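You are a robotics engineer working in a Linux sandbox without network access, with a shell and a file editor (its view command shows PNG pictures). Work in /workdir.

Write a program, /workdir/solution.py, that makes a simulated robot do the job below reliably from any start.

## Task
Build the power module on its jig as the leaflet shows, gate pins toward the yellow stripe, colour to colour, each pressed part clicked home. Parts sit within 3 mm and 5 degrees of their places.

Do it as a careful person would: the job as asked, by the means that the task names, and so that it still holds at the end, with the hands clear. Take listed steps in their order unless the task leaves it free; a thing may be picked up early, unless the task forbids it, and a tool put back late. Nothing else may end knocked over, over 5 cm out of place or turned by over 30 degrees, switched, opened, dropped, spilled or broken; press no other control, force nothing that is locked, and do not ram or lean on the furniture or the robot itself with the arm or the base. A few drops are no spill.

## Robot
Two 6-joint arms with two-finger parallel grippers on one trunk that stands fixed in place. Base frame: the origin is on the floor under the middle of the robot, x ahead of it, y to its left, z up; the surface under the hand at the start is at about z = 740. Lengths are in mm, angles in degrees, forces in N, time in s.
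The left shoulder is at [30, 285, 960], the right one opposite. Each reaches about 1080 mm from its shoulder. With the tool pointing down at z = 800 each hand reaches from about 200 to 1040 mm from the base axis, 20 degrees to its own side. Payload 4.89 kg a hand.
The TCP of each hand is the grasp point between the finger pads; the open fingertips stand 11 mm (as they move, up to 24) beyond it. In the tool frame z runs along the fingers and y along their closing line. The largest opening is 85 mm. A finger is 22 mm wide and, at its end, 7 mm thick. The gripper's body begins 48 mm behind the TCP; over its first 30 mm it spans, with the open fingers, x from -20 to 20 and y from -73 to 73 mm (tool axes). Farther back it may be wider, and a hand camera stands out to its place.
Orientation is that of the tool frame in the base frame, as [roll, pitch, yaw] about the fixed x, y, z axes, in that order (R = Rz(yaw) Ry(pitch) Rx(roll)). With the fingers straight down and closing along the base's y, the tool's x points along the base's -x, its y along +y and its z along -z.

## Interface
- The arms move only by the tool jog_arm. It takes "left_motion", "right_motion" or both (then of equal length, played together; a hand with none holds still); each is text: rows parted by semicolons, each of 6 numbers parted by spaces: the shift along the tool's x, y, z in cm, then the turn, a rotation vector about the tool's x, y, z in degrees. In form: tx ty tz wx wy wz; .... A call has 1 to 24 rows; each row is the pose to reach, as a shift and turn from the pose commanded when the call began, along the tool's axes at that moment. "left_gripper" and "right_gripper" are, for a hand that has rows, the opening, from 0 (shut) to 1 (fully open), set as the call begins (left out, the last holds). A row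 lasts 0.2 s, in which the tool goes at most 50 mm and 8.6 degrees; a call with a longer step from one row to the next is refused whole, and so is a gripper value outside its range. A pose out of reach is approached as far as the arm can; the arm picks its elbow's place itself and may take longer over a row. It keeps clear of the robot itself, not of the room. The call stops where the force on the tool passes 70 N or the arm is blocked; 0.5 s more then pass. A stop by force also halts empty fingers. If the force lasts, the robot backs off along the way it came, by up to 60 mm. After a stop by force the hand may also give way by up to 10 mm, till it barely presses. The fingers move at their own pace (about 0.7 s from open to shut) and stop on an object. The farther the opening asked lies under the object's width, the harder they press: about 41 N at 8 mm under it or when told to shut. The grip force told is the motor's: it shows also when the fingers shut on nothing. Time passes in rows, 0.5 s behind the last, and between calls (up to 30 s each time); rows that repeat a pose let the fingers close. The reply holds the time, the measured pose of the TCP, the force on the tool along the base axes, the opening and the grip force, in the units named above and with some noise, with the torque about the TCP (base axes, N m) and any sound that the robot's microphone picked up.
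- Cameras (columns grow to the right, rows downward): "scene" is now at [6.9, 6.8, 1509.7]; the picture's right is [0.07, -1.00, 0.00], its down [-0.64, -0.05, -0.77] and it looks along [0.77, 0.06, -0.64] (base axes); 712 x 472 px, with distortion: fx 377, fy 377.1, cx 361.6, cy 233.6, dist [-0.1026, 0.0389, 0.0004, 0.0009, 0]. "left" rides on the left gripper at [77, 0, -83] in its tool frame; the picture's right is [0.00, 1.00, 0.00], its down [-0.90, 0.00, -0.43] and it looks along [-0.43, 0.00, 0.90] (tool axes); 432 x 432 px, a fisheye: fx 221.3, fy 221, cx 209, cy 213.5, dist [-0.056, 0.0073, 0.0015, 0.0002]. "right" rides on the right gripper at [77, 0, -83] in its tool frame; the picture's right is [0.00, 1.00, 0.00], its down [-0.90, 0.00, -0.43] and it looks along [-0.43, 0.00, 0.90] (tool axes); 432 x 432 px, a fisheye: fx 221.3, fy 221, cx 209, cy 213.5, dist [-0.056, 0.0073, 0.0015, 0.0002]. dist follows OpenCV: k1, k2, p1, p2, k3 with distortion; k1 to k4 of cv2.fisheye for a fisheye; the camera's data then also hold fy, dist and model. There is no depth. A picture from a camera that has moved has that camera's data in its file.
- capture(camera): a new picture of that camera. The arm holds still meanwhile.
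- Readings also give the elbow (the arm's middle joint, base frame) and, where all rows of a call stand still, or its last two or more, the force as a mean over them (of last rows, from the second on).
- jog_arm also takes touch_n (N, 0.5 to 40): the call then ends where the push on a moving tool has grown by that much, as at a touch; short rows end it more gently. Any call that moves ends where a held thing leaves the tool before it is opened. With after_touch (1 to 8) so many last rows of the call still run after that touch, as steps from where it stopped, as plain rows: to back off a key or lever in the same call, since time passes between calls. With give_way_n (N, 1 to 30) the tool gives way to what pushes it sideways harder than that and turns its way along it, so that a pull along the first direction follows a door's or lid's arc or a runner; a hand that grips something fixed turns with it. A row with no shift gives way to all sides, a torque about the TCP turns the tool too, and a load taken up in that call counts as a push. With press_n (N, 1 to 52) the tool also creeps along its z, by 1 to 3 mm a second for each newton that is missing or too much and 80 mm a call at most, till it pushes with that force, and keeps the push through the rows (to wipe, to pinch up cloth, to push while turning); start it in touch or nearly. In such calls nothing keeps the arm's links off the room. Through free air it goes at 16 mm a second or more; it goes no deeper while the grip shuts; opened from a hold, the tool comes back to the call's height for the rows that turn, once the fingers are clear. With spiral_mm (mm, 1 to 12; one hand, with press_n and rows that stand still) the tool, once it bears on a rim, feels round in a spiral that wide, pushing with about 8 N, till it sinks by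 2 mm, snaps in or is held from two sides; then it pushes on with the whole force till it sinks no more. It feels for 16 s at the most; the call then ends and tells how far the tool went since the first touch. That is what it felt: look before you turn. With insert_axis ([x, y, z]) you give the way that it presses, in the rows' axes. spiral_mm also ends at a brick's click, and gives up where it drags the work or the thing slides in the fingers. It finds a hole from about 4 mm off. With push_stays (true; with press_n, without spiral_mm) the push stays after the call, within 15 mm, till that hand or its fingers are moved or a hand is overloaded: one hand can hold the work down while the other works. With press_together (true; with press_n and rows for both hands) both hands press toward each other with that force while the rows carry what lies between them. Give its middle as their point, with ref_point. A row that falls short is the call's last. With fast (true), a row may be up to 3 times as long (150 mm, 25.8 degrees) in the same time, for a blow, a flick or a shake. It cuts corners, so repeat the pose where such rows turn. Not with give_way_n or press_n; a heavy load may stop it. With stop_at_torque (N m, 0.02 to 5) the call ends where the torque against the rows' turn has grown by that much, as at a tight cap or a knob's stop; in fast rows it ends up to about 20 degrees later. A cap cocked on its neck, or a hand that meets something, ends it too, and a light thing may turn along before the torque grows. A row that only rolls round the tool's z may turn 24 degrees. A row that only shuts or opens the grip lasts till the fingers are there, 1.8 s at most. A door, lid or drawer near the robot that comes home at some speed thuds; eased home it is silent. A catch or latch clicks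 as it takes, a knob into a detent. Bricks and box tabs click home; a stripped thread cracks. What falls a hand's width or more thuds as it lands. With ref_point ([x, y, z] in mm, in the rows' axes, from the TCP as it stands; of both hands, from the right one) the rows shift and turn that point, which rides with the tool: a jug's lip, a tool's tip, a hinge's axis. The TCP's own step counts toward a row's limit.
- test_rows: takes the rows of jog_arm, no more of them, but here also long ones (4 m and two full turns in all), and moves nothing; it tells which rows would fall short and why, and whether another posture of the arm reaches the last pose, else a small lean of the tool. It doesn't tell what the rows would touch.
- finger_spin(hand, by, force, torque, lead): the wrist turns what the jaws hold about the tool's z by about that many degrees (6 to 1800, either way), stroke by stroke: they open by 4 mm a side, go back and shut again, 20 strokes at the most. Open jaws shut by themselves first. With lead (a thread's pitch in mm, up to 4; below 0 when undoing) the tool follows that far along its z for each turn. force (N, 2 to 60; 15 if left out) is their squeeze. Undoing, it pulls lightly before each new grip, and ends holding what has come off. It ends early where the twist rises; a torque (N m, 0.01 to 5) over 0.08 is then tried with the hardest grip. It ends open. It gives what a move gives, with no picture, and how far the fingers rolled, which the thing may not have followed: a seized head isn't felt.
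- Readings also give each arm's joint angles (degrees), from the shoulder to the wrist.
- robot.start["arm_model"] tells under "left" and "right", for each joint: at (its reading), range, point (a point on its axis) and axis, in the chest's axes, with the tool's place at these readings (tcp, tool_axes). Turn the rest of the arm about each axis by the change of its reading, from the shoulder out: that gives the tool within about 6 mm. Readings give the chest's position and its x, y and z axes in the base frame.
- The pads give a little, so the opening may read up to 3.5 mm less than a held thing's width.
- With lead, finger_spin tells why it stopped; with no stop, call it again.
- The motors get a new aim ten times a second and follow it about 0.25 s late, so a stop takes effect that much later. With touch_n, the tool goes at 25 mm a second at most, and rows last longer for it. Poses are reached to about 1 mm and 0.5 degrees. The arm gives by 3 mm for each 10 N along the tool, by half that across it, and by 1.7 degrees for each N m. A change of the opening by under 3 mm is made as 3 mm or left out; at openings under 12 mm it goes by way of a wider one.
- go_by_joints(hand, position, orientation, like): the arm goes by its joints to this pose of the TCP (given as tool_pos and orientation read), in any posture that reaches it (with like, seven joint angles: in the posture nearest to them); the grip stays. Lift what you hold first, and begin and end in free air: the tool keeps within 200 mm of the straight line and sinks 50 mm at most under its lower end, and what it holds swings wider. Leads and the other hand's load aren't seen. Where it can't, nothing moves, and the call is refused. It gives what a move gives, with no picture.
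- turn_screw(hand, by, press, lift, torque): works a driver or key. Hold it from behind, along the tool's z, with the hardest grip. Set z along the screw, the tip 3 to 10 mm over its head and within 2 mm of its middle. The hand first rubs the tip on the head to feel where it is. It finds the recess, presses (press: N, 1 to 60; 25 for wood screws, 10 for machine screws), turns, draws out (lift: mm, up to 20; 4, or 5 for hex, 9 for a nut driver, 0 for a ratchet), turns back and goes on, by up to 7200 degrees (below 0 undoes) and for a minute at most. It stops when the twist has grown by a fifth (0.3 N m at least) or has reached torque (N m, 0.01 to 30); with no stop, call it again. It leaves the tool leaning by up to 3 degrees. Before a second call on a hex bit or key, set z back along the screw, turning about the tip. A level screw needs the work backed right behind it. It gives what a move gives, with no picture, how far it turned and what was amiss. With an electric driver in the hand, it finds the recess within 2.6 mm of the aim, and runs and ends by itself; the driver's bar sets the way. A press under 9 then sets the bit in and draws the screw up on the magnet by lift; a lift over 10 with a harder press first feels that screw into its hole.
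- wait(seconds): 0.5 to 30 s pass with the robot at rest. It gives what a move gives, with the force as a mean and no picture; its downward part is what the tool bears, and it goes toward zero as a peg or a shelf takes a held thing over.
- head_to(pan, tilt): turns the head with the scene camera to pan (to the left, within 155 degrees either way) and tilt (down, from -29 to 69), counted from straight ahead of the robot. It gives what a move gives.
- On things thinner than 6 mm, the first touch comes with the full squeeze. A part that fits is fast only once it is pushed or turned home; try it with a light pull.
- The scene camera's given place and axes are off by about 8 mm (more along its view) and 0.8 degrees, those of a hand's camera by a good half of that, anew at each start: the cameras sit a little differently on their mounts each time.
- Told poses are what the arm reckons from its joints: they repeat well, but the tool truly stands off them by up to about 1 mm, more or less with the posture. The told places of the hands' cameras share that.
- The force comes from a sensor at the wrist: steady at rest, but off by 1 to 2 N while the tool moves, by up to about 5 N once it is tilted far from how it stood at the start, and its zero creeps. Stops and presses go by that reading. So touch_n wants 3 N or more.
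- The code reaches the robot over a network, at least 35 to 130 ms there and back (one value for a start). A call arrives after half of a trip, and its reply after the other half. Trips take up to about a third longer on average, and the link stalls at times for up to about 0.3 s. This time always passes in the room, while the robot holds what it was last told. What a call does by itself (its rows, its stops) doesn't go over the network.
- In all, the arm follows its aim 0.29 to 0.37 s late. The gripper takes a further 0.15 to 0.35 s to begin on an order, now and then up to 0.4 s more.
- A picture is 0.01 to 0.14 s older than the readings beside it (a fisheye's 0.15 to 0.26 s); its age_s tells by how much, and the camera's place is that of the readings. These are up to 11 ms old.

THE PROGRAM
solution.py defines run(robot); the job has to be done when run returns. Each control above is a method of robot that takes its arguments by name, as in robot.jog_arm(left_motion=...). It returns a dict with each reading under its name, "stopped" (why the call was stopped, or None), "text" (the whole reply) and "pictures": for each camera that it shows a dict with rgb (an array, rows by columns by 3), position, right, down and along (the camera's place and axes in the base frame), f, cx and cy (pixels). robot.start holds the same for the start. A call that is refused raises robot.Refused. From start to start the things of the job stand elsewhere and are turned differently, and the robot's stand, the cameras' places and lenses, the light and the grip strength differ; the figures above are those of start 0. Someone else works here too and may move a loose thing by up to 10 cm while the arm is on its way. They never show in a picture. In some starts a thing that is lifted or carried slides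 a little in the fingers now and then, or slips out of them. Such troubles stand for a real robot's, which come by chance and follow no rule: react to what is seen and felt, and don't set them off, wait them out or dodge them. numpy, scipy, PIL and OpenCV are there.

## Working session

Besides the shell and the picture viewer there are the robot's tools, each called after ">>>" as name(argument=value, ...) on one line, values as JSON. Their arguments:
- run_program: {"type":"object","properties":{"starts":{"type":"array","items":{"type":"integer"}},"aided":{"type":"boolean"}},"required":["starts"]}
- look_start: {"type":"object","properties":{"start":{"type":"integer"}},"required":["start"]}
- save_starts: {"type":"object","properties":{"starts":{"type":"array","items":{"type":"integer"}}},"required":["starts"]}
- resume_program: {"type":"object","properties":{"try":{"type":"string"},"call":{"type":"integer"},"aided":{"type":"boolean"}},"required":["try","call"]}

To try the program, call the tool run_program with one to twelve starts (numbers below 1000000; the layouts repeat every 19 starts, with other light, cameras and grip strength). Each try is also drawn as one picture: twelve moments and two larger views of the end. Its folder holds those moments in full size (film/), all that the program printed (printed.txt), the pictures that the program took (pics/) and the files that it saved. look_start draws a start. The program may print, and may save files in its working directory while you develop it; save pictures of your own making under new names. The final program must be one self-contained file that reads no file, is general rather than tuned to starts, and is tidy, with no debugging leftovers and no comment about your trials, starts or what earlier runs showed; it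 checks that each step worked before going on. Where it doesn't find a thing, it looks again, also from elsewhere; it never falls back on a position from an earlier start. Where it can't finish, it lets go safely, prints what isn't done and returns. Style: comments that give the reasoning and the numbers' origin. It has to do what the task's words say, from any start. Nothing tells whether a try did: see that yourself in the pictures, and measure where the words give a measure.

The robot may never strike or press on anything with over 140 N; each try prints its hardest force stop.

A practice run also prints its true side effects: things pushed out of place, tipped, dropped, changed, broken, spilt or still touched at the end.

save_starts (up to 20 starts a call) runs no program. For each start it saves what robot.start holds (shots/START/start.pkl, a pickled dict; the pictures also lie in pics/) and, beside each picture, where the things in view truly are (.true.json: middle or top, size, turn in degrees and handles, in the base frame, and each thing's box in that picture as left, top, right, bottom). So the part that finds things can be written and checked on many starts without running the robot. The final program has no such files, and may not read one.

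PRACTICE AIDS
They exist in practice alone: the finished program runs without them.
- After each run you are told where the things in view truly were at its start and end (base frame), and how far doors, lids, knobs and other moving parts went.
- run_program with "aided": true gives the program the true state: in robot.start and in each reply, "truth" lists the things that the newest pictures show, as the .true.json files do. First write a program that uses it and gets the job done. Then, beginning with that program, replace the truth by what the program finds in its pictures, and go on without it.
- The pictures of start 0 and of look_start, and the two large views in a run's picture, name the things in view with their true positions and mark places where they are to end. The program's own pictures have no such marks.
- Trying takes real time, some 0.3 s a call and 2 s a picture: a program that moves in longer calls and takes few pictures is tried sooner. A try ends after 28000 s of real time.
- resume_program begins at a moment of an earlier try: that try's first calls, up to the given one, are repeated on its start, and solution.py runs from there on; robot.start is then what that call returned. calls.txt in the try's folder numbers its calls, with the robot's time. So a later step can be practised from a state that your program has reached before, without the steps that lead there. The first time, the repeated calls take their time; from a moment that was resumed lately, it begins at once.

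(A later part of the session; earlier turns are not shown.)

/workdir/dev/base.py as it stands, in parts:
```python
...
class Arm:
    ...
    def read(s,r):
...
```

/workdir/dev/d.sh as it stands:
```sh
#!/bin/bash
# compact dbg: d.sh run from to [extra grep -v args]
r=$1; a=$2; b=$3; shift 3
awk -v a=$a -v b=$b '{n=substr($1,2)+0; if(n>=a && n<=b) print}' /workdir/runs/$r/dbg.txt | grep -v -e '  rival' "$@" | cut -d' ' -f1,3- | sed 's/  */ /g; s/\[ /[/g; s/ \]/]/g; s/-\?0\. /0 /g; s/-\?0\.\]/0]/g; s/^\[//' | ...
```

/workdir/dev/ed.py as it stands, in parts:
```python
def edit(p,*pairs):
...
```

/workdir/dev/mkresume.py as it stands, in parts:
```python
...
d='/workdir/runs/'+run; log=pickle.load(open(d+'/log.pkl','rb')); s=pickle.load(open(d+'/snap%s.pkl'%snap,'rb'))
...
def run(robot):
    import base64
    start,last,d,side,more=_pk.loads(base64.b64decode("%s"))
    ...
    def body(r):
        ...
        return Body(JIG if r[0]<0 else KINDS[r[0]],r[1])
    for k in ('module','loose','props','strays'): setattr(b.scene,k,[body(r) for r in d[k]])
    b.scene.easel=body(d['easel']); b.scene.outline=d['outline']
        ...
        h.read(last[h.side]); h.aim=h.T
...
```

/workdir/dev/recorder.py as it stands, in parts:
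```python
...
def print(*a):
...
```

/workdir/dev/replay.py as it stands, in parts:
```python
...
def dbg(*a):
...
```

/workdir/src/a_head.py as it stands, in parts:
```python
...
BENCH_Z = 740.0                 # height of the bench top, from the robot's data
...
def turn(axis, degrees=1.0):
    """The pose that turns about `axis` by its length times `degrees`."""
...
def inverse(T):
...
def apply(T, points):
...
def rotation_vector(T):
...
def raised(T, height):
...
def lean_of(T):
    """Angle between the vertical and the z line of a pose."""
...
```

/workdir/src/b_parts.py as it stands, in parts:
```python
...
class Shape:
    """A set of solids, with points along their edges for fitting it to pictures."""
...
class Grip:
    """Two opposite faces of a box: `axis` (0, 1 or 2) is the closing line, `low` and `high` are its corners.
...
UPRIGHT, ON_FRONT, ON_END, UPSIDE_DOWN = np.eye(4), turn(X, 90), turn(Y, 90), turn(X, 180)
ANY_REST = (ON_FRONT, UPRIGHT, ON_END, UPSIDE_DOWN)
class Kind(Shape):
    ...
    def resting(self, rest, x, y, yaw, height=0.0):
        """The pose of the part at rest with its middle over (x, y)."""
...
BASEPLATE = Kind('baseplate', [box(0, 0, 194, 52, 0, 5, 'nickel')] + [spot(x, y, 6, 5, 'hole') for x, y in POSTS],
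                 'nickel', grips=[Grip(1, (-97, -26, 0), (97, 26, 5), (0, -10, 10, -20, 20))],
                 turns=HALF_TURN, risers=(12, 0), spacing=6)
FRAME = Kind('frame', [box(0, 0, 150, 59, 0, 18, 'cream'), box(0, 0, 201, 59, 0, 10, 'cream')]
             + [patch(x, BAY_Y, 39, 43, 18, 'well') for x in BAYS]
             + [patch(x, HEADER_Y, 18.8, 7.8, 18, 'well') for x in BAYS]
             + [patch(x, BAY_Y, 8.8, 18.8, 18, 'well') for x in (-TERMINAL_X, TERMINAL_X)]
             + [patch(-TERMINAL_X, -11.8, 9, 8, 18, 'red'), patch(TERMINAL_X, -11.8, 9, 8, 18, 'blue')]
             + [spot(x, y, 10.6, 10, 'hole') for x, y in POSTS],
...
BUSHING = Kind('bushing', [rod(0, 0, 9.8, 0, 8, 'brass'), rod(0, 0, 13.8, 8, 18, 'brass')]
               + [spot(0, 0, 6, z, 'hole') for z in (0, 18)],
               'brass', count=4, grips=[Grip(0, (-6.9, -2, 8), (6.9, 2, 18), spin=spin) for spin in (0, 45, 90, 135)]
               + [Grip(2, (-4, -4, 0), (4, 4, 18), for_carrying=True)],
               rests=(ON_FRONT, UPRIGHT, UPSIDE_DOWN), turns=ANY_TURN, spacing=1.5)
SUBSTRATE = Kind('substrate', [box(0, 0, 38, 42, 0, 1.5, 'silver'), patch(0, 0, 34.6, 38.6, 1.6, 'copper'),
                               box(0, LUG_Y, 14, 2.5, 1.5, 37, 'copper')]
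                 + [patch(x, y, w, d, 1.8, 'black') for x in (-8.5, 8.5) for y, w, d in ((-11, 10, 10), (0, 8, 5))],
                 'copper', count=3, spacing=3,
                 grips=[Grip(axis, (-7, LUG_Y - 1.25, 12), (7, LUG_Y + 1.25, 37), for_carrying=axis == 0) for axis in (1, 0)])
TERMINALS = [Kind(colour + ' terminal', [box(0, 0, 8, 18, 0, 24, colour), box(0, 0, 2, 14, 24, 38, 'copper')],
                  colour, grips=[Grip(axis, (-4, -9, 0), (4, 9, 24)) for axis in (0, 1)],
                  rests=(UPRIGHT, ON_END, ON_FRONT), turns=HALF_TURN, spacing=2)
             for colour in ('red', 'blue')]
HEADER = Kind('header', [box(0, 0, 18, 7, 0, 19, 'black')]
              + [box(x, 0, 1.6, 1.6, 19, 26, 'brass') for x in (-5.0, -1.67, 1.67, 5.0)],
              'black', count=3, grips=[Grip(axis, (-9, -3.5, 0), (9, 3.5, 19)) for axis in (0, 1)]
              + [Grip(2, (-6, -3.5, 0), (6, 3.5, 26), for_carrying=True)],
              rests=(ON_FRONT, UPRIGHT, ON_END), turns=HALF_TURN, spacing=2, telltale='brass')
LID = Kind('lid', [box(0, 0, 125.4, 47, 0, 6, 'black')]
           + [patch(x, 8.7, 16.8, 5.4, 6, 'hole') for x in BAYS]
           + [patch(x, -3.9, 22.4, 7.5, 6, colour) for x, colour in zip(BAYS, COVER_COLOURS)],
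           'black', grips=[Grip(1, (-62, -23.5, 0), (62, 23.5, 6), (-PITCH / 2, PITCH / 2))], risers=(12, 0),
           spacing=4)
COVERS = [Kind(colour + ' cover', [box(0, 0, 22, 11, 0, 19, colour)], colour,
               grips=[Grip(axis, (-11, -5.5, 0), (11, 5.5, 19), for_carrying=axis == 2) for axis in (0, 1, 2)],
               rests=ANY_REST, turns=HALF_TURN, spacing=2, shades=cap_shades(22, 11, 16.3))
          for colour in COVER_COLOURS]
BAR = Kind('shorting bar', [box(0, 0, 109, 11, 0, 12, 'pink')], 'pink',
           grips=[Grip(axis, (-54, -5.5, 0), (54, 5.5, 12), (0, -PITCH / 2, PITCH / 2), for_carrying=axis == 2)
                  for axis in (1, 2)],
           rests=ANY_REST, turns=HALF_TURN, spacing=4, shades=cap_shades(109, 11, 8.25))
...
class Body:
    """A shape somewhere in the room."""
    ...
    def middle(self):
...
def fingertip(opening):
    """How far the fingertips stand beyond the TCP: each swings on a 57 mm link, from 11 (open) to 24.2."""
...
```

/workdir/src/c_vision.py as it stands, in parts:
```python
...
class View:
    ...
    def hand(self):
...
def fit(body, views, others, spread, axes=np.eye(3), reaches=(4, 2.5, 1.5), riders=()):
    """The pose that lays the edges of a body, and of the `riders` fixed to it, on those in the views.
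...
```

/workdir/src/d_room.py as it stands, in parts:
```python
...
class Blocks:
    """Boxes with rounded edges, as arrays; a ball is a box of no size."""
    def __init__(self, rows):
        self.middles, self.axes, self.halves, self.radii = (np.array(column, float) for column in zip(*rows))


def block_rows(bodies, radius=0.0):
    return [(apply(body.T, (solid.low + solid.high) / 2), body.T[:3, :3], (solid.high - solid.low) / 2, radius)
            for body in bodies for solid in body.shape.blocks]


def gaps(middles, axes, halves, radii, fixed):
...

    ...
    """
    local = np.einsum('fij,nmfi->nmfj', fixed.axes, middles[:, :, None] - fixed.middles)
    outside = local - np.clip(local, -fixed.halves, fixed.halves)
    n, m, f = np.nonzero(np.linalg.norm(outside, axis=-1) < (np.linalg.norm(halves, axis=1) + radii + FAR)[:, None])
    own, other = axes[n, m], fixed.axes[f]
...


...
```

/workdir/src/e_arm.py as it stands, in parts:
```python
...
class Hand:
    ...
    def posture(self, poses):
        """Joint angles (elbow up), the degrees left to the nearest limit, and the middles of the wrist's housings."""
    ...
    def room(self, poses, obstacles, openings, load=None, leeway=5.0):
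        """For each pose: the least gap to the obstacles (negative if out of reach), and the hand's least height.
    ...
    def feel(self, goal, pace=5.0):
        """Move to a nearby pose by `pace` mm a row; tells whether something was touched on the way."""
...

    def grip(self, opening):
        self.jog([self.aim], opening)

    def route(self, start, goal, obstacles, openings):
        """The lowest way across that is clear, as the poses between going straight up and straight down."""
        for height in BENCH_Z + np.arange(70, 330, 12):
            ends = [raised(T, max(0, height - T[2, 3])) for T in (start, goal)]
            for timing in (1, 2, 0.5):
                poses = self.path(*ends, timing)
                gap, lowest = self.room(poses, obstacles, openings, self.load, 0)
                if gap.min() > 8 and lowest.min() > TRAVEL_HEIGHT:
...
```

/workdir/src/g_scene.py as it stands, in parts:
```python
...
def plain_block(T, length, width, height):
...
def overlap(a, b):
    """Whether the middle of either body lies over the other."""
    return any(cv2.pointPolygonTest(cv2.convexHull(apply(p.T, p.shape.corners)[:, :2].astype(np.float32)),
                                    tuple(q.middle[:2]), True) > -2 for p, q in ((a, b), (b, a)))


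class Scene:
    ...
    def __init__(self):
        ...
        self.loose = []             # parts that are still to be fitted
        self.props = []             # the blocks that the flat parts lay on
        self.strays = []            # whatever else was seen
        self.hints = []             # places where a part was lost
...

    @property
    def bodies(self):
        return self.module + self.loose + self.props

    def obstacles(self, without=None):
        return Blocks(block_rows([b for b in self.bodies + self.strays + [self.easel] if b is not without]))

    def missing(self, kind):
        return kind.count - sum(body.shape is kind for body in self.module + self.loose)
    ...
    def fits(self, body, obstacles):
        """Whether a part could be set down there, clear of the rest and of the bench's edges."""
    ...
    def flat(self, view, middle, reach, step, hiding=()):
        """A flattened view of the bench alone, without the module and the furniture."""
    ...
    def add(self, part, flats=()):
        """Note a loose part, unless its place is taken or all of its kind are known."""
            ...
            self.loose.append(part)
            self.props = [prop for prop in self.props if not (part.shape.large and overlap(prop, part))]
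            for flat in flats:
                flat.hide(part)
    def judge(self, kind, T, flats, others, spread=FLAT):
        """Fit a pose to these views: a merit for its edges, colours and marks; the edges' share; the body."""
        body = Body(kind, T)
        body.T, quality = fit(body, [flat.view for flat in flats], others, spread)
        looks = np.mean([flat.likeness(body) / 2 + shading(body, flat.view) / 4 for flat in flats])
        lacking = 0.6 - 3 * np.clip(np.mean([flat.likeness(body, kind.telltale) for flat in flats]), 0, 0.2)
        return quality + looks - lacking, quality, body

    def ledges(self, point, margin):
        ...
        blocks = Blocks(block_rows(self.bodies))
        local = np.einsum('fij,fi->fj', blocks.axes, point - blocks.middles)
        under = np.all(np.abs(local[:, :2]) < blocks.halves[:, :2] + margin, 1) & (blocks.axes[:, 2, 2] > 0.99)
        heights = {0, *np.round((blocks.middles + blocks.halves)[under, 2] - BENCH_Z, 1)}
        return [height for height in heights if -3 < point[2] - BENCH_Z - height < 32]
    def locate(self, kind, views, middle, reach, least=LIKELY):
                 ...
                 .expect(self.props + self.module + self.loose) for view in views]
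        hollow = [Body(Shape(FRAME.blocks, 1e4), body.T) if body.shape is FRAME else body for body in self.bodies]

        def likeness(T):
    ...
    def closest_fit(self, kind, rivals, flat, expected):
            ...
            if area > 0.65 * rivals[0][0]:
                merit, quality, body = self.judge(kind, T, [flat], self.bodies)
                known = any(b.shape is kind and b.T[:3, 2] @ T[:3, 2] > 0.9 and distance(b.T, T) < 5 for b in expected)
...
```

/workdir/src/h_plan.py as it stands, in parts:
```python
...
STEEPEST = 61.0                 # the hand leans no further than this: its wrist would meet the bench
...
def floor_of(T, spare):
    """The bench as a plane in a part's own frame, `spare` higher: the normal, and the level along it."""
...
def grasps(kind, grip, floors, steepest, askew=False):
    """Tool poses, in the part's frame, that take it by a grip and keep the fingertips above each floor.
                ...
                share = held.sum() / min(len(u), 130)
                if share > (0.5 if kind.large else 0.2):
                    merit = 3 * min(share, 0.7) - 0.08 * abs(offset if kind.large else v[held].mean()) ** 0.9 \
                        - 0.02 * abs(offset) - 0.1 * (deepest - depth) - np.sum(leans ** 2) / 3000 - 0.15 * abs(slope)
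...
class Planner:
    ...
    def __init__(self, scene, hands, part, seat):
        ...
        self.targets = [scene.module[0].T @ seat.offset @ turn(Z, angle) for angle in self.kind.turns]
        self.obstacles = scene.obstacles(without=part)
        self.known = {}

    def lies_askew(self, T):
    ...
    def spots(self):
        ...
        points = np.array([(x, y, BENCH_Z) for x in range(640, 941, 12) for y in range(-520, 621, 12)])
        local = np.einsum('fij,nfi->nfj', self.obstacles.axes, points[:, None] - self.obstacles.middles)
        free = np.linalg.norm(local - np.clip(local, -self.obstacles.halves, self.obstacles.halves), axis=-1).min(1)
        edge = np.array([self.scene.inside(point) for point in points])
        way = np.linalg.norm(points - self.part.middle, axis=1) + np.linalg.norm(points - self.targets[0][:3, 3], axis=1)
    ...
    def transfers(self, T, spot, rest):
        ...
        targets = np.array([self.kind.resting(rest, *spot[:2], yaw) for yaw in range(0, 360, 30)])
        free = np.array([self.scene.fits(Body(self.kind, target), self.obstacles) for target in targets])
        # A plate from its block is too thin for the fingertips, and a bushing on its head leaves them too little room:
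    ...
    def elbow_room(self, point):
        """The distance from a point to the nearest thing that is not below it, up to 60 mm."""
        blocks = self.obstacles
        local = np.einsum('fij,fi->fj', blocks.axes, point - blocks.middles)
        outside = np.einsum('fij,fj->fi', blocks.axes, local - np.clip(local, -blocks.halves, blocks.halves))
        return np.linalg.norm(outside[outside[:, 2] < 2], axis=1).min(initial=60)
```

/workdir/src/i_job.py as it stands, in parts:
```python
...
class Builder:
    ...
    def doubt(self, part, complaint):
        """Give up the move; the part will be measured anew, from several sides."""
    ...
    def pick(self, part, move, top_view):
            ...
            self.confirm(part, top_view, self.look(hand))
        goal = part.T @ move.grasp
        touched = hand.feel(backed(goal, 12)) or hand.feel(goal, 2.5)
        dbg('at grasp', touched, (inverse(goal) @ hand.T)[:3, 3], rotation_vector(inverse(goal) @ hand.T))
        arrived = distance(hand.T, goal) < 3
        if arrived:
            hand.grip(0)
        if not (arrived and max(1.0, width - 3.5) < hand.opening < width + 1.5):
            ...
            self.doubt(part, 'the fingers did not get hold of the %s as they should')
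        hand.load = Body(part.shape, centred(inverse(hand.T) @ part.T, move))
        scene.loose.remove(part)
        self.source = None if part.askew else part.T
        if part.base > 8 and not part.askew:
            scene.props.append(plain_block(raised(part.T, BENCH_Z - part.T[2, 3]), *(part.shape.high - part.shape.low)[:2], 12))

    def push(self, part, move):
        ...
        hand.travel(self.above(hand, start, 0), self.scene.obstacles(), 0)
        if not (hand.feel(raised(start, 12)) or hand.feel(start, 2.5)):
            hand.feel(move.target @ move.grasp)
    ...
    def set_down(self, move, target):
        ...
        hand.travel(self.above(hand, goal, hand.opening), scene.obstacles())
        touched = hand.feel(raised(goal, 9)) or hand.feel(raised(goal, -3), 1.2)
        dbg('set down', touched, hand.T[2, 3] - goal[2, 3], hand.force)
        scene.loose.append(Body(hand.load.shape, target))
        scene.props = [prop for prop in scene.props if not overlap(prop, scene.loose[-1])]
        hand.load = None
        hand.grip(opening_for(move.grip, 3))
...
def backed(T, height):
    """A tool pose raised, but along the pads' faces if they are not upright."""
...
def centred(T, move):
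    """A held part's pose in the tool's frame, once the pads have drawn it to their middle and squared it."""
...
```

```bash
cd /workdir; cat dev/lib.py | head -30; python3 - <<'P'
exec(open('dev/snap.py').read())
T=BUSHING.resting(ON_FRONT,800,0,0); U=BUSHING.resting(UPRIGHT,800,0,0)
for grip in BUSHING.grips:
    poses,merits=grasps(BUSHING,grip,(floor_of(T,0.7),floor_of(U,1.2)),(STEEPEST,)*2)
    seen=set()
    for p,m in list(zip(poses,merits))[::2]:
        key=(round(lean_of(T@p)),round(lean_of(U@p)))
        if key in seen: continue
        seen.add(key)
        pts=apply(inverse(p),np.array([(0,0,z) for z in (0,8,13,18)],float))
        print(grip.width,key,round(m,2),'axis pts (x, depth from tip)',np.c_[pts[:,0],fingertip(grip.width)-pts[:,2]].round(1).tolist())
P
grep -h "plan bushing" runs/024*/dbg.txt runs/017*/dbg.txt | awk '{print $9,int($11+0.5),int($12+0.5)}' | sort | uniq -c | sort -k1 -n -r | head -20
```

```text
import glob,os,pickle,json,time,sys
for _f in sorted(glob.glob('/workdir/src/*.py')): exec(compile(open(_f).read(),_f,'exec'))
np.set_printoptions(precision=2,suppress=True,linewidth=170)
def loadpic(f):
    f=f[:-4] if f.endswith('.png') else f
    d=json.load(open(f+'.json')); d['rgb']=cv2.imread(f+'.png')[...,::-1].copy(); return d
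def save(im,f='/tmp/a.png'): cv2.imwrite(f,np.ascontiguousarray(im[...,::-1]))
def grid(ims,n):
    h=max(i.shape[0] for i in ims); w=max(i.shape[1] for i in ims)
    G=np.zeros((h*((len(ims)+n-1)//n),w*n,3),np.uint8)
    for k,i in enumerate(ims): G[k//n*h:k//n*h+i.shape[0],k%n*w:k%n*w+i.shape[1]]=i
    return G
def u8(im): return np.ascontiguousarray(np.clip(im*105,0,255).astype(np.uint8))
def overlay(view,bodies,others=(),centre=None,half=None,size=400,text='',reach=1.5):
    px=view.project(apply(bodies[0].T,bodies[0].shape.corners))
    c=(px.min(0)+px.max(0))/2 if centre is None else centre
    h=max(np.ptp(px,axis=0).max()*.7,25) if half is None else half
    k=size/2/h; M=np.array([[k,0,size/2-k*c[0]],[0,k,size/2-k*c[1]]])
    im=u8(cv2.warpAffine(view.image,M,(size,size),flags=cv2.INTER_CUBIC))
    for b in bodies:
        e=Edges(view,b,[o for o in list(others)+list(bodies) if o is not b],reach); p=view.project(apply(b.T,e.points))@M[:,:2].T+M[:,2]
        for q,w,er in zip(p,e.weights,e.errors(b.T)): cv2.circle(im,(int(q[0]*16),int(q[1]*16)),20,(0,255,0) if w>0 and abs(er)<1 else (255,0,255),-1,cv2.LINE_AA,4)
    cv2.putText(im,text,(3,15),0,.5,(255,255,0),1,cv2.LINE_AA); return im
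def yaw_of(T):
    a=T[:3,0] if abs(T[2,0])<.7 else -T[:3,2]
    return math.degrees(math.atan2(a[1],a[0]))
def descr(b): return '%s %s yaw %.1f up %s'%(getattr(b.shape,'name','?'),b.middle.round(2),yaw_of(b.T),b.T[2,:3].round(2))
13.8 (45, 45) 0.61 axis pts (x, depth from tip) [[-5.2, -7.5], [0.5, -1.8], [4.0, 1.7], [7.5, 5.2]]
13.8 (52, 38) 0.53 axis pts (x, depth from tip) [[-1.9, -8.5], [3.0, -2.1], [6.0, 1.8], [9.0, 5.8]]
13.8 (30, 60) 0.49 axis pts (x, depth from tip) [[-9.3, -5.4], [-2.3, -1.4], [2.0, 1.1], [6.3, 3.6]]
13.8 (60, 30) 0.47 axis pts (x, depth from tip) [[-0.5, -7.5], [3.5, -0.6], [6.0, 3.7], [8.5, 8.1]]
13.8 (38, 52) 0.43 axis pts (x, depth from tip) [[-8.3, -7.0], [-2.0, -2.1], [2.0, 0.9], [6.0, 4.0]]
    180 13.8 0 0
    140 13.8 45 45
     25 13.8 30 60
     11 18.0 8 8
      9 13.8 8 8
      6 18.0 0 0
      6 13.8 53 38
      6 13.8 38 53
      4 13.8 15 15
      2 18.0 15 15
      2 13.8 30 30
      2 13.8 23 23
      1 13.8 8 2
      1 13.8 32 60
```

```bash
cd /workdir; python3 - <<'P'
exec(open('dev/snap.py').read())
for kind in [BUSHING,HEADER,COVERS[0],TERMINALS[0],BAR,BASEPLATE,LID,SUBSTRATE]:
  for rn,rest in zip(('front','up','end','down'),ANY_REST):
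    if not any(rest is r for r in kind.rests): continue
    T=kind.resting(rest,800,0,0); U=kind.resting(UPRIGHT,800,0,0)
    for grip in kind.grips[:1]+kind.grips[4:] if kind is BUSHING else kind.grips:
        poses,merits=grasps(kind,grip,(floor_of(T,0.7),floor_of(U,1.2)),(STEEPEST,)*2)
        seen={}
        for p,m in list(zip(poses,merits))[::2]:
            key=(round(lean_of(T@p)),round(lean_of(U@p)))
            if key in seen: continue
            pts=apply(inverse(p),grip.face+grip.middle); d=fingertip(grip.width)-pts[:,2]; h=(np.abs(pts[:,0])<=11)&(d>0)
            seen[key]=round(float(d[h].max()),1)
        if seen: print(kind.name,rn,grip.width,' '.join('%d/%d:%.1f'%(*k,v) for k,v in list(seen.items())[:9]))
P
grep -h -B6 "did not get hold" runs/024*/dbg.txt runs/01[678]*/dbg.txt | grep -e plan -e opening | cut -c1-90
```

```text
bushing front 13.8 45/45:5.9 52/38:6.3 30/60:4.6 60/30:8.4 38/52:4.8
bushing up 13.8 0/0:13.0 8/8:13.3 15/15:13.5 23/23:12.9 30/30:11.9 38/38:10.9 45/45:9.9 52/52:9.0 60/60:8.1
header front 18.0 52/38:6.4 45/45:5.2 60/30:6.2 38/52:4.5
header up 18.0 0/0:17.3 8/8:16.2 15/15:15.1 23/23:13.9 30/30:12.5 38/38:12.5 45/45:13.2 52/52:12.4 60/60:11.6
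header up 7.0 0/0:17.3 8/8:17.0 15/15:16.5 23/23:16.0 30/30:15.3 38/38:14.3 45/45:13.1 52/52:11.5 60/60:9.4
header end 7.0 45/45:13.1 38/52:11.5 52/38:11.6 30/60:9.4 60/30:9.6
orange cover front 22.0 60/30:10.1 52/38:8.9 45/45:7.7 38/52:7.1 30/60:6.9
orange cover up 22.0 0/0:17.3 8/8:16.5 15/15:15.6 23/23:14.7 30/30:13.5 38/38:12.2 45/45:10.6 52/52:11.4 60/60:9.8
orange cover up 11.0 0/0:17.3 8/8:17.2 15/15:17.1 23/23:16.8 30/30:16.3 38/38:15.6 45/45:14.5 52/52:13.1 60/60:14.6
orange cover end 11.0 45/45:14.5 52/38:15.6 38/52:13.1 60/30:14.6 30/60:14.6
red terminal front 8.0 45/45:16.4 38/52:14.5 52/38:16.2 30/60:12.2 60/30:15.2
red terminal up 8.0 0/0:19.5 8/8:19.8 15/15:20.4 23/23:21.0 30/30:20.3 38/38:17.9 45/45:16.4 52/52:14.5 60/60:12.2
red terminal up 18.0 0/0:19.5 8/8:20.0 15/15:20.2 23/23:19.1 30/30:17.8 38/38:16.4 45/45:14.9 52/52:15.8 60/60:14.8
red terminal end 18.0 60/30:13.1 30/60:7.4 52/38:10.2 45/45:8.3 38/52:8.0
shorting bar up 11.0 0/0:10.3 8/8:10.3 15/15:10.6 23/23:10.9 30/30:11.7 6/6:9.9 38/38:12.6 10/10:10.0 16/16:10.2
shorting bar end 11.0 45/45:14.2 52/38:12.6 38/52:16.3 60/30:11.7 30/60:20.6 53/38:12.5 38/53:16.2 60/31:11.6 31/60:20.4
baseplate up 52.0 0/0:3.3
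lid up 47.0 0/0:4.3 8/8:4.3
substrate up 2.5 0/0:28.0 8/8:29.5 15/15:30.5 23/23:31.1 30/30:31.3 38/38:31.0 45/45:30.2 52/52:28.9 60/60:27.3
substrate up 14.0 0/0:28.0 8/8:27.9 15/15:27.4 23/23:26.6 30/30:25.3 38/38:23.6 45/45:21.7 52/52:19.4 60/60:16.9
[102 205s] plan bushing stops 1 left w 13.8 lean 30.0 60.0 to [760.   236.   740.05] merit
[107 214s] opening 0.0 13.8
[213 417s] plan bushing stops 1 left w 13.8 lean 30.0 60.0 to [748.   116.   740.05] merit
[218 428s] opening 0.0 13.8
[392 764s] plan header stops 2 right w 18.0 lean 0.0 0.0 to [766.5  -88.74 743.5 ] merit 3
[398 778s] opening 0.0 18.0
[410 767s] plan header stops 1 left w 18.0 lean 45.0 45.0 to [748. 104. 740.] merit 0.7 18
[415 777s] opening 0.0 18.0
[502 950s] plan lid stops 1 right w 47.0 lean 12.0 12.0 to [ 736. -208.  740.] merit -3.6 
[508 964s] opening 0.0 47.0
[519 977s] plan lid stops 1 right w 47.0 lean 12.0 12.0 to [ 736. -208.  740.] merit -5.52
[524 996s] opening 0.0 47.0
[535 1008s] plan lid stops 1 right w 47.0 lean 12.0 12.0 to [ 736. -208.  740.] merit -7.5
[540 1027s] opening 0.0 47.0
[514 1024s] plan lid stops 1 right w 47.0 lean 12.0 12.0 to [ 868. -232.  740.] merit -3.2
[519 1034s] opening 0.0 47.0
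[528 1045s] plan lid stops 1 right w 47.0 lean 12.0 12.0 to [ 868. -232.  740.] merit -5.1
[533 1064s] opening 0.0 47.0
[542 1074s] plan lid stops 1 right w 47.0 lean 12.0 12.0 to [ 868. -232.  740.] merit -7.1
[548 1094s] opening 0.0 47.0
[100 202s] plan bushing stops 1 left w 13.8 lean 30.0 60.0 to [760.   236.   740.05] merit
[105 211s] opening 0.0 13.8
[127 264s] plan bushing stops 0 left w 13.8 lean 0.0 0.0 to [835.92 137.76 763.  ] merit 2
[132 273s] opening 0.0 13.8
```

```bash
cd /workdir; cp -r src /tmp/src_024; cat dev/ed.py; python3 - <<'P'
exec(open('dev/ed.py').read())
edit('src/e_arm.py',
("""        for height in BENCH_Z + np.arange(70, 330, 12):
""","""        leeway = min(0, self.posture(start[None])[1][0] - 2)        # an arm that stands at a limit may leave it
        for height in BENCH_Z + np.arange(70, 330, 12):
"""),
("self.room(poses, obstacles, openings, self.load, 0)","self.room(poses, obstacles, openings, self.load, leeway)"))
edit('src/g_scene.py',
("""        self.props = []             # the blocks that the flat parts lay on
""","""        self.stands = {}            # for a kind of plate, the stand on which it was first seen
"""),
("""    @property
    def bodies(self):
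""","""    @property
    def props(self):
        \"\"\"The bare stands.  Each is taken to be as wide as its plate, which cannot hold where a part lies.\"\"\"
        return [stand for stand in self.stands.values() if not any(overlap(stand, part) for part in self.loose)]

    @property
    def bodies(self):
"""),
("""            self.props = [prop for prop in self.props if not (part.shape.large and overlap(prop, part))]
""","""            if part.base > 8:
                size = (part.shape.high - part.shape.low)[:2]
                self.stands.setdefault(part.shape, plain_block(raised(part.T, -part.base), *size, part.base))
"""),
("""    return any(cv2.pointPolygonTest(cv2.convexHull(apply(p.T, p.shape.corners)[:, :2].astype(np.float32)),
                                    tuple(q.middle[:2]), True) > -2 for p, q in ((a, b), (b, a)))
""","""    def covers(body, point):
        outline = cv2.convexHull(apply(body.T, body.shape.corners)[:, :2].astype(np.float32))
        return cv2.pointPolygonTest(outline, tuple(point[:2]), True) > -2

    near = math.dist(a.middle[:2], b.middle[:2]) < max(a.shape.radius, b.shape.radius) + 2
    return near and (covers(a, b.middle) or covers(b, a.middle))
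"""),
("""        body.T, quality = fit(body, [flat.view for flat in flats], others, spread)
""","""        body.T, quality = fit(body, [flat.view for flat in flats], others, spread)
        if kind is BUSHING:         # it is round, so the fit may have spun it about its axis at will
            body.T = body.T @ turn(Z, -rotation_vector(inverse(T) @ body.T)[2])
"""))
edit('src/h_plan.py',
("""                if share > (0.5 if kind.large else 0.2):
""","""                # A small part that reaches less than 5 mm between the pads may be squeezed out at their tips.
                if share > (0.5 if kind.large else 0.2) and (kind.large or askew or depth - u[held].min() > 5):
"""))
edit('src/i_job.py',
("""        goal = part.T @ move.grasp
        touched = hand.feel(backed(goal, 12)) or hand.feel(goal, 2.5)
        dbg('at grasp', touched, (inverse(goal) @ hand.T)[:3, 3], rotation_vector(inverse(goal) @ hand.T))
""","""        goal = part.T @ move.grasp
        if hand.posture(goal[None])[1][0] < 1:
            self.doubt(part, 'the %s is out of reach after all')
        hand.approach(backed(goal, 12), goal, 2.5)
        dbg('at grasp', (inverse(goal) @ hand.T)[:3, 3], rotation_vector(inverse(goal) @ hand.T))
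"""),
("""        hand.load = Body(part.shape, centred(inverse(hand.T) @ part.T, move))
""","""        hand.load, hand.holds = Body(part.shape, centred(inverse(hand.T) @ part.T, move)), True
"""),
("""        if part.base > 8 and not part.askew:
            scene.props.append(plain_block(raised(part.T, BENCH_Z - part.T[2, 3]), *(part.shape.high - part.shape.low)[:2], 12))
""",""),
("""        touched = hand.feel(raised(goal, 9)) or hand.feel(raised(goal, -3), 1.2)
        dbg('set down', touched, hand.T[2, 3] - goal[2, 3], hand.force)
""","""        hand.approach(raised(goal, 9), raised(goal, -3), 1.2)
        dbg('set down', hand.T[2, 3] - goal[2, 3], hand.force)
"""),
("""        scene.props = [prop for prop in scene.props if not overlap(prop, scene.loose[-1])]
""",""),
("if not (hand.feel(raised(start, 12)) or hand.feel(start, 2.5)):","if not hand.approach(raised(start, 12), start, 2.5):"))
edit('src/e_arm.py',
("""    def grip(self, opening):
""","""    def approach(self, near, goal, pace):
        \"\"\"Feel the way to a goal, from `near` on at a slower pace.\"\"\"
        return self.feel(near) or self.feel(goal, pace)

    def grip(self, opening):
"""))
P
sed -i "s/for k in ('module','loose','props','strays'): setattr(b.scene,k,\[body(r) for r in d\[k\]\])/for k in ('module','loose','strays'): setattr(b.scene,k,[body(r) for r in d[k]])\n    b.scene.stands={(BASEPLATE if r[0][0]>80 else LID):body(r) for r in d['props'][::-1]}/" dev/snap.py; cat dev/mkresume.py; cat /tmp/pl.py; cat dev/drop.py
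```

```text
def edit(p,*pairs):
    p='/workdir/'+p; s=open(p).read()
    for a,b in pairs:
        if isinstance(a,tuple):
            i=s.index(a[0]); j=s.index(a[1],i) if a[1] else len(s); s=s[:i]+b+s[j:]
        else:
            assert s.count(a)==1,(p,a,s.count(a)); s=s.replace(a,b)
    open(p,'w').write(s)
"""mkresume.py RUN CALL SNAP [seats]: builds solution.py that goes on after CALL with the scene of SNAP."""
import sys,pickle,base64,os,re
run,call,snap=sys.argv[1],int(sys.argv[2]),sys.argv[3]; more=int(sys.argv[4]) if len(sys.argv)>4 else 1
d='/workdir/runs/'+run; log=pickle.load(open(d+'/log.pkl','rb')); s=pickle.load(open(d+'/snap%s.pkl'%snap,'rb'))
last={side:[l[2] for l in log[:call+1] if side+'_tool_pos' in l[2]][-1] for side in('left','right')}
side='left' if 'left_motion' in log[call][1] else 'right'
blob=base64.b64encode(pickle.dumps((log[0][2],last,s,side if snap[0]=='L' else None,more))).decode()
open('/tmp/resume_main.py','w').write('''
def run(robot):
    import base64
    start,last,d,side,more=_pk.loads(base64.b64decode("%s"))
    robot.start=start; robot.log[0]=('start',{},start); b=Builder(robot)
    def body(r):
        if isinstance(r[0],tuple): return plain_block(r[1],2*r[0][0],2*r[0][1],r[0][2])
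        return Body(JIG if r[0]<0 else KINDS[r[0]],r[1])
    for k in ('module','loose','props','strays'): setattr(b.scene,k,[body(r) for r in d[k]])
    b.scene.easel=body(d['easel']); b.scene.outline=d['outline']
    for h,(m,e) in zip(b.hands,d['hands']):
        h.mounts=m; h.mount_error=e; mean=np.mean(m,0); h.mount=pose(Rotation.from_matrix(mean[:3,:3]).as_matrix(),mean[:3,3])
        h.read(last[h.side]); h.aim=h.T
        if h.side==side: b.scene.hints.append(h.T[:3,3].copy())
    try:
        for seat in SEATS[len(d['module'])-1:][:more]: b.fit_part(seat)
        print('ok')
    except DeadEnd as e: print('dead end',e)
'''%blob)
os.system('cd /workdir; dev/build.sh dev/m2.py /tmp/resume_main.py')
exec(open('/workdir/dev/snap.py').read())
def chain(b,part,seat):
    VERB[0]=True
    for i in range(5):
        t=time.time()
        try: part,move=b.plan([part],seat)
        except Setback as e: print('  FAIL',e,time.time()-t); return
        print('   -> %.1fs'%(time.time()-t),move.target[2,:3].round(2), 'tool',(part.T@move.grasp)[:3,3].round(0), (part.T@move.grasp)[:3,2].round(2))
        if move.final: return
        part.T=move.target; part.askew=False
if __name__=='__main__':
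    F,b=load_snap('017_start9',13); chain(b,b.scene.loose[-1],SEATS[13])
    F,b=load_snap('017_start15',5); p=[x for x in b.scene.loose if x.shape is BUSHING][0]; p.T=BUSHING.resting(UPSIDE_DOWN,705,135,0); chain(b,p,SEATS[5])
    for rest in (ON_FRONT,UPSIDE_DOWN):
        F,b=load_snap('017_start6',18); p=b.scene.loose[0]; p.T=BAR.resting(rest,720,78,-66); chain(b,p,SEATS[18])
    for r in ('017_start12','017_start17'):
        F,b=load_snap(r,14); p=[x for x in b.scene.loose if x.shape is LID][0]; chain(b,p,SEATS[14])
_follow, _ST = Hand.follow, {}
def _fo(hand, poses, opening=None):
    if hand.load and _B:
        b, n = _B
        if 'rng' not in _ST: _ST['rng'] = np.random.default_rng(int(abs(b.scene.module[0].T[0, 3]) * 1e6) % 100000)
        rng = _ST['rng']
        if n not in _ST: _ST[n] = rng.choice(['none', 'over', 'low', 'any'], p=PROB(n))
        mids = apply(inverse(b.scene.module[0].T), np.array([apply(T @ hand.load.T, hand.load.shape.middle) for T in poses]))
        over = np.flatnonzero((np.abs(mids[:, 0]) < 125) & (np.abs(mids[:, 1]) < 62)); k = None
        if _ST[n] == 'over' and len(over) and len(poses) > 2: k = max(0, rng.choice(over) - 2)
        elif _ST[n] in ('low', 'over') and len(over) and len(poses) == 1: k = 0
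        elif _ST[n] == 'any' and rng.random() < 0.5: k = rng.integers(len(poses))
        if k is not None:
            mode, _ST[n] = _ST[n], 'none'
            if k: _follow(hand, poses[:k], opening)
            load, hand.load = hand.load, None
            hand.jog((list(poses[k:k + 3]) + [poses[-1]] * 3)[:3] if k + 3 > len(poses) else poses[k:k + 3], min(85, hand.opening + 9))
            hand.load, hand.holds = load, False
            dbg('INJECT', mode, mids[min(k + 2, len(mids) - 1)])
            raise Setback('dropped %s on purpose' % load.shape.name)
    _follow(hand, poses, opening)
Hand.follow = _fo
PROB = lambda n: (0.7, 0.2, 0.03, 0.07) if n < 2 else (0.45, 0.4, 0.07, 0.08)
```

```bash
cd /workdir; python3 - <<'P'
exec(open('dev/ed.py').read())
edit('src/g_scene.py',
("""    def obstacles(self, without=None):
        return Blocks(block_rows([b for b in self.bodies + self.strays + [self.easel] if b is not without]))
""","""    def neighbours(self, kind):
        \"\"\"What a part of this kind is seen against.  A large part may cover a stand.\"\"\"
        return self.module + self.loose if kind.large else self.bodies

    def obstacles(self, without=None, also=()):
        return Blocks(block_rows([b for b in (*self.bodies, *self.strays, self.easel, *also) if b is not without]))
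"""),
("""        hollow = [Body(Shape(FRAME.blocks, 1e4), body.T) if body.shape is FRAME else body for body in self.bodies]
""","""        hollow = [Body(Shape(FRAME.blocks, 1e4), b.T) if b.shape is FRAME else b for b in self.neighbours(kind)]
"""),
("self.judge(kind, T, [flat], self.bodies)","self.judge(kind, T, [flat], self.neighbours(kind))"))
edit('src/h_plan.py',
("""        self.obstacles = scene.obstacles(without=part)
""","""        self.obstacles = scene.obstacles(without=part)
        self.occupied = scene.obstacles(without=part, also=scene.stands.values())
"""),
("""        local = np.einsum('fij,nfi->nfj', self.obstacles.axes, points[:, None] - self.obstacles.middles)
        free = np.linalg.norm(local - np.clip(local, -self.obstacles.halves, self.obstacles.halves), axis=-1).min(1)
""","""        free = np.linalg.norm(self.occupied.outside(points), axis=-1).min(1)
"""),
("self.scene.fits(Body(self.kind, target), self.obstacles)","self.scene.fits(Body(self.kind, target), self.occupied)"),
("""        blocks = self.obstacles
        local = np.einsum('fij,fi->fj', blocks.axes, point - blocks.middles)
        outside = np.einsum('fij,fj->fi', blocks.axes, local - np.clip(local, -blocks.halves, blocks.halves))
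""","""        outside = np.einsum('fij,fj->fi', self.obstacles.axes, self.obstacles.outside(point))
"""))
edit('src/d_room.py',
("""        self.middles, self.axes, self.halves, self.radii = (np.array(column, float) for column in zip(*rows))
""","""        self.middles, self.axes, self.halves, self.radii = (np.array(column, float) for column in zip(*rows))

    def outside(self, points):
        \"\"\"For each point and block, the way from the block to the point, in the block's axes.\"\"\"
        local = np.einsum('fij,...fi->...fj', self.axes, points[..., None, :] - self.middles)
        return local - np.clip(local, -self.halves, self.halves)
"""),
("""    local = np.einsum('fij,nmfi->nmfj', fixed.axes, middles[:, :, None] - fixed.middles)
    outside = local - np.clip(local, -fixed.halves, fixed.halves)
""","""    outside = fixed.outside(middles)
"""))
edit('src/g_scene.py',
("""        local = np.einsum('fij,fi->fj', blocks.axes, point - blocks.middles)
        under = np.all(np.abs(local[:, :2]) < blocks.halves[:, :2] + margin, 1) & (blocks.axes[:, 2, 2] > 0.99)
""","""        under = np.all(np.abs(blocks.outside(point)[:, :2]) < margin, 1) & (blocks.axes[:, 2, 2] > 0.99)
"""))
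s=open('dev/mkresume.py').read()
s=s.replace("""for k in ('module','loose','props','strays'): setattr(b.scene,k,[body(r) for r in d[k]])""","""for k in ('module','loose','strays'): setattr(b.scene,k,[body(r) for r in d[k]])
    b.scene.stands={(BASEPLATE if r[0][0]>80 else LID):body(r) for r in d['props'][::-1]}""")
open('dev/mkresume.py','w').write(s)
P
dev/d.sh 024_start28 0 700 -e dropped -e stray | grep -B3 -A8 -e 'plan push' | head -70; python3 -m pyflakes --version; python3 -m pycodestyle --version
```

```text
408 spiral [-0.1, -0.1, -0.8] | heard: snap [0.05 -0.17 -0.3] F [0.18 0.15 5.48] o 6.8
414 press 30 True 0.02 -0.48 [-6.53 3.37 24.84] lean 0 9.0 clicks 1
415 ===== 13 header
416 plan push right [1045.29 -216.73 743.5] [-42.5 11.39 0] 30.0
420 found header 1.55 [1045.68 -216.46 743.5]
420 plan push right [1045.68 -216.46 743.5] [-42.5 11.39 0] 30.0
424 PRINT the header has to be pushed into the open first
431 survey 11 3 [1033.16 -214.26 743.5] 45
431 located header [1.1 1.1 1.1 1.1 1.1 1.1] [1037.11 -213.28 743.5] [0 1. 0]
431 -> 1.1 False [1037.11 -213.28 743.5] -12.69
431 plan push right [1037.11 -213.28 743.5] [-38.11 22. 0] 30.0
437 PRINT the header has to be pushed into the open first
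444 survey 11 3 [1021.6 -204.33 743.5] 45
444 located header [1.11 1.11 1.1 1.1 1.1 1.1] [1024.67 -205.61 743.5] [0 1. 0]
444 -> 1.11 False [1024.67 -205.61 743.5] -13.2
444 plan push right [1024.67 -205.61 743.5] [-27.71 16. 0] 30.0
450 PRINT the header has to be pushed into the open first
457 survey 11 3 [999.07 -190.51 743.5] 45
457 located header [1.12 1.12 1.12 1.12 1.12 1.12] [1004.7 -192.19 743.5] [0 1. 0]
457 -> 1.12 False [1004.7 -192.19 743.5] -38.86
457 plan header stops 1 right w 18.0 lean 45.0 45.0 to [712. -100 740] merit 0.46 19
462 at grasp False [0.81 -0.24 -0.11] [0 -0.1 0.1]
468 set down True 0.51 [1.4 1.6 2.6]
470 plan header stops 0 left w 7.0 lean 0.0 0.0 to [797.88 7.73 769.] merit 1.78 2
python3.13: No module named pyflakes
python3.13: No module named pycodestyle
```

```bash
cd /workdir; python3 /tmp/lg.py 024_start28 422 425 right | cut -c1-260; python3 /tmp/lg.py 024_start28 436 437 right | cut -c1-260;  python3 /tmp/lg.py 024_start28 449 450 right | cut -c1-260; python3 /tmp/pl.py 2>&1 | cut -c1-140
```

```text
422 jog {'touch_n': 3.5, 'right_motion': '8 rows, last -0.72 -1.53 2.98 0.02 -0.02 -0.07'} 757.7 [1056.1, -225.4, 779.5] [152.8, -13.1, 78.0] F [0.7, 1.0, 0.6] 0.0 29.2 []
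423 jog {'touch_n': 3.5, 'right_motion': '6 rows, last -0.25 -0.55 1.02 -0.02 -0.02 -0.07'} 759.6 [1055.9, -225.2, 768.0] [152.8, -13.1, 78.0] F [0.5, 1.0, 0.6] 0.0 28.7 []
424 jog {'touch_n': 3.5, 'right_motion': '10 rows, last 0.25 -3.94 -1.96 -0.02 -0.02 -0.07'} 761.1 [1043.2, -222.5, 768.3] [152.8, -13.1, 78.0] F [-0.6, 0.9, 2.3] 0.0 29.2 ["stopped in row 5 (right hand): the force on the tool changed by as much as was asked; 
425 jog {'right_motion': '2 rows, last 1.40 2.75 -5.34 0.00 -0.00 -0.00'} 762.2 [1043.8, -221.7, 828.6] [152.8, -13.1, 78.0] F [0.6, 0.7, 0.0] 0.0 28.4 []
436 jog {'touch_n': 3.5, 'right_motion': '6 rows, last 0.40 0.44 1.04 0.02 0.04 0.10'} 790.3 [1043.2, -225.9, 768.4] [-156.7, 19.5, -115.6] F [0.0, 1.3, 0.7] 0.0 28.6 []
437 jog {'touch_n': 3.5, 'right_motion': '10 rows, last -0.30 4.05 -1.63 0.02 0.04 0.10'} 792.0 [1028.1, -217.3, 768.8] [-156.7, 19.4, -115.6] F [0.2, 1.4, 0.7] 0.0 28.9 ["stopped in row 6 (right hand): the force on the tool changed by as much as was asked; th
449 jog {'touch_n': 3.5, 'right_motion': '6 rows, last -0.41 -0.45 1.05 0.02 -0.10 0.04'} 824.8 [1031.1, -218.7, 768.6] [156.8, -20.0, 64.2] F [0.6, 1.3, 1.0] 0.0 29.3 []
450 jog {'touch_n': 3.5, 'right_motion': '8 rows, last 0.22 -2.96 -1.18 0.04 -0.09 0.01'} 827.1 [1005.6, -203.6, 769.3] [156.8, -19.4, 64.2] F [0.3, 1.2, 0.7] 0.0 29.3 ["stopped in row 8 (right hand): the force on the tool changed by as much as was asked; the 
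plan push right [1044.94 -216.8   743.5 ] [-54.09  14.49   0.  ] 30.0
   -> 0.7s [0. 1. 0.] tool [1055. -225.  768.] [ 0.49  0.1  -0.87]
plan header stops 1 right w 18.0 lean 45.0 45.0 to [ 712. -112.  740.] merit 0.35 19
   -> 0.2s [0. 0. 1.] tool [ 989. -215.  766.] [ 0.1   0.7  -0.71]
plan header stops 0 left w 7.0 lean 0.0 0.0 to [796.66   7.42 769.  ] merit 1.78 2
   -> 0.1s [0. 0. 1.] tool [ 712. -112.  776.] [ 0.  0. -1.]
plan push left [705.   135.   749.05] [8. 0. 0.] 0.0
   -> 0.3s [ 0.  0. -1.] tool [684. 135. 765.] [ 0.  0. -1.]
plan push left [713.   135.   749.05] [8. 0. 0.] 0.0
   -> 0.3s [ 0.  0. -1.] tool [692. 135. 765.] [ 0.  0. -1.]
plan push left [721.   135.   749.05] [8. 0. 0.] 0.0
   -> 0.3s [ 0.  0. -1.] tool [700. 135. 765.] [ 0.  0. -1.]
plan push left [729.   135.   749.05] [8. 0. 0.] 0.0
   -> 0.3s [ 0.  0. -1.] tool [708. 135. 765.] [ 0.  0. -1.]
plan push left [737.   135.   749.05] [8. 0. 0.] 0.0
   -> 0.3s [ 0.  0. -1.] tool [716. 135. 765.] [ 0.  0. -1.]
plan shorting bar stops 2 left w 12.0 lean 45.0 45.0 to [ 697.  -105.2  794.5] merit 3.64 84
   -> 1.1s [-1.  0.  0.] tool [712.  96. 766.] [ 0.29 -0.65 -0.71]
plan shorting bar stops 1 left w 11.0 lean 45.0 45.0 to [ 700. -100.  740.] merit 3.19 19
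   -> 0.2s [0. 0. 1.] tool [710. -83. 815.] [-0.35 -0.61 -0.71]
plan shorting bar stops 0 left w 11.0 lean 0.0 0.0 to [797.42  99.22 788.  ] merit 2.23 2
   -> 0.0s [0. 0. 1.] tool [ 700. -100.  767.] [ 0.  0. -1.]
plan shorting bar stops 2 right w 11.0 lean 45.0 45.0 to [ 703.  -105.2  794.5] merit 3.81 84
   -> 1.1s [-1.  0.  0.] tool [712.  96. 766.] [ 0.29 -0.65 -0.71]
plan shorting bar stops 1 left w 11.0 lean 45.0 45.0 to [ 700. -100.  740.] merit 3.28 19
   -> 0.2s [0. 0. 1.] tool [690. -83. 815.] [ 0.35 -0.61 -0.71]
plan shorting bar stops 0 left w 11.0 lean 0.0 0.0 to [797.42  99.22 788.  ] merit 2.23 2
   -> 0.0s [0. 0. 1.] tool [ 700. -100.  767.] [ 0.  0. -1.]
plan lid stops 1 right w 47.0 lean 12.0 12.0 to [ 736. -208.  740.] merit -1.86 12
   -> 0.1s [0. 0. 1.] tool [ 986. -172.  769.] [ 0.2   0.05 -0.98]
plan lid stops 0 left w 47.0 lean 0.0 0.0 to [876.78 150.08 779.  ] merit -0.24 2
   -> 0.0s [0. 0. 1.] tool [ 725. -190.  763.] [ 0.  0. -1.]
plan lid stops 1 right w 47.0 lean 12.0 12.0 to [ 868. -232.  740.] merit -1.44 18
   -> 0.1s [0. 0. 1.] tool [ 989. -186.  769.] [ 0.2   0.06 -0.98]
plan lid stops 0 right w 47.0 lean 0.0 0.0 to [826.43  48.79 779.  ] merit -0.19 2
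   -> 0.0s [0. 0. 1.] tool [ 868. -211.  763.] [ 0.  0. -1.]
```

```bash
cd /workdir; python3 - <<'P'
exec(open('dev/snap.py').read())
src=open('src/h_plan.py').read().replace('> 5):','> 0):'); exec(src)
kind=BUSHING
for fall in (0,3,5,7,9):
    T=kind.resting(UPSIDE_DOWN,800,0,0); U=kind.resting(ON_FRONT,800,0,0)
    for grip in kind.grips[:1]+[Grip(0, (-4.9, -2, 0), (4.9, 2, 8))]:
        poses,merits=grasps(kind,grip,(floor_of(T,0.7),floor_of(U,1.2-fall)),(STEEPEST,)*2)
        seen={}
        for p,m in list(zip(poses,merits))[::2]:
            key=(round(lean_of(T@p)),round(lean_of(U@p)))
            if key in seen: continue
            pts=apply(inverse(p),grip.face+grip.middle); d=fingertip(grip.width)-pts[:,2]; h=(np.abs(pts[:,0])<=11)&(d>0)
            seen[key]=round(float(d[h].max()),1)
        print(fall,grip.width,' '.join('%d/%d:%.1f'%(*k,v) for k,v in list(seen.items())[:9]))
P
```

```text
0 13.8 
0 9.8 52/38:5.1 45/45:5.3 37/52:6.5 60/30:4.4 30/60:6.5
3 13.8 60/30:3.5 30/60:3.0
3 9.8 45/45:6.8 52/38:5.8 37/52:6.3 60/30:6.7 30/60:5.6
5 13.8 60/30:4.9 52/38:4.4 30/60:3.5 45/45:3.3 37/52:3.0
5 9.8 45/45:7.7 52/38:8.4 37/52:6.9 60/30:9.1 30/60:6.1
7 13.8 52/38:5.4 45/45:5.2 60/30:7.0 37/52:4.5 30/60:4.4
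7 9.8 45/45:10.5 37/52:10.2 52/38:10.6 30/60:10.1 60/30:10.1
9 13.8 37/52:6.1 45/45:6.0 52/38:7.1 60/30:7.0 30/60:5.6
9 9.8 45/45:11.1 37/52:11.4 52/38:10.6 30/60:11.6 60/30:10.1
```

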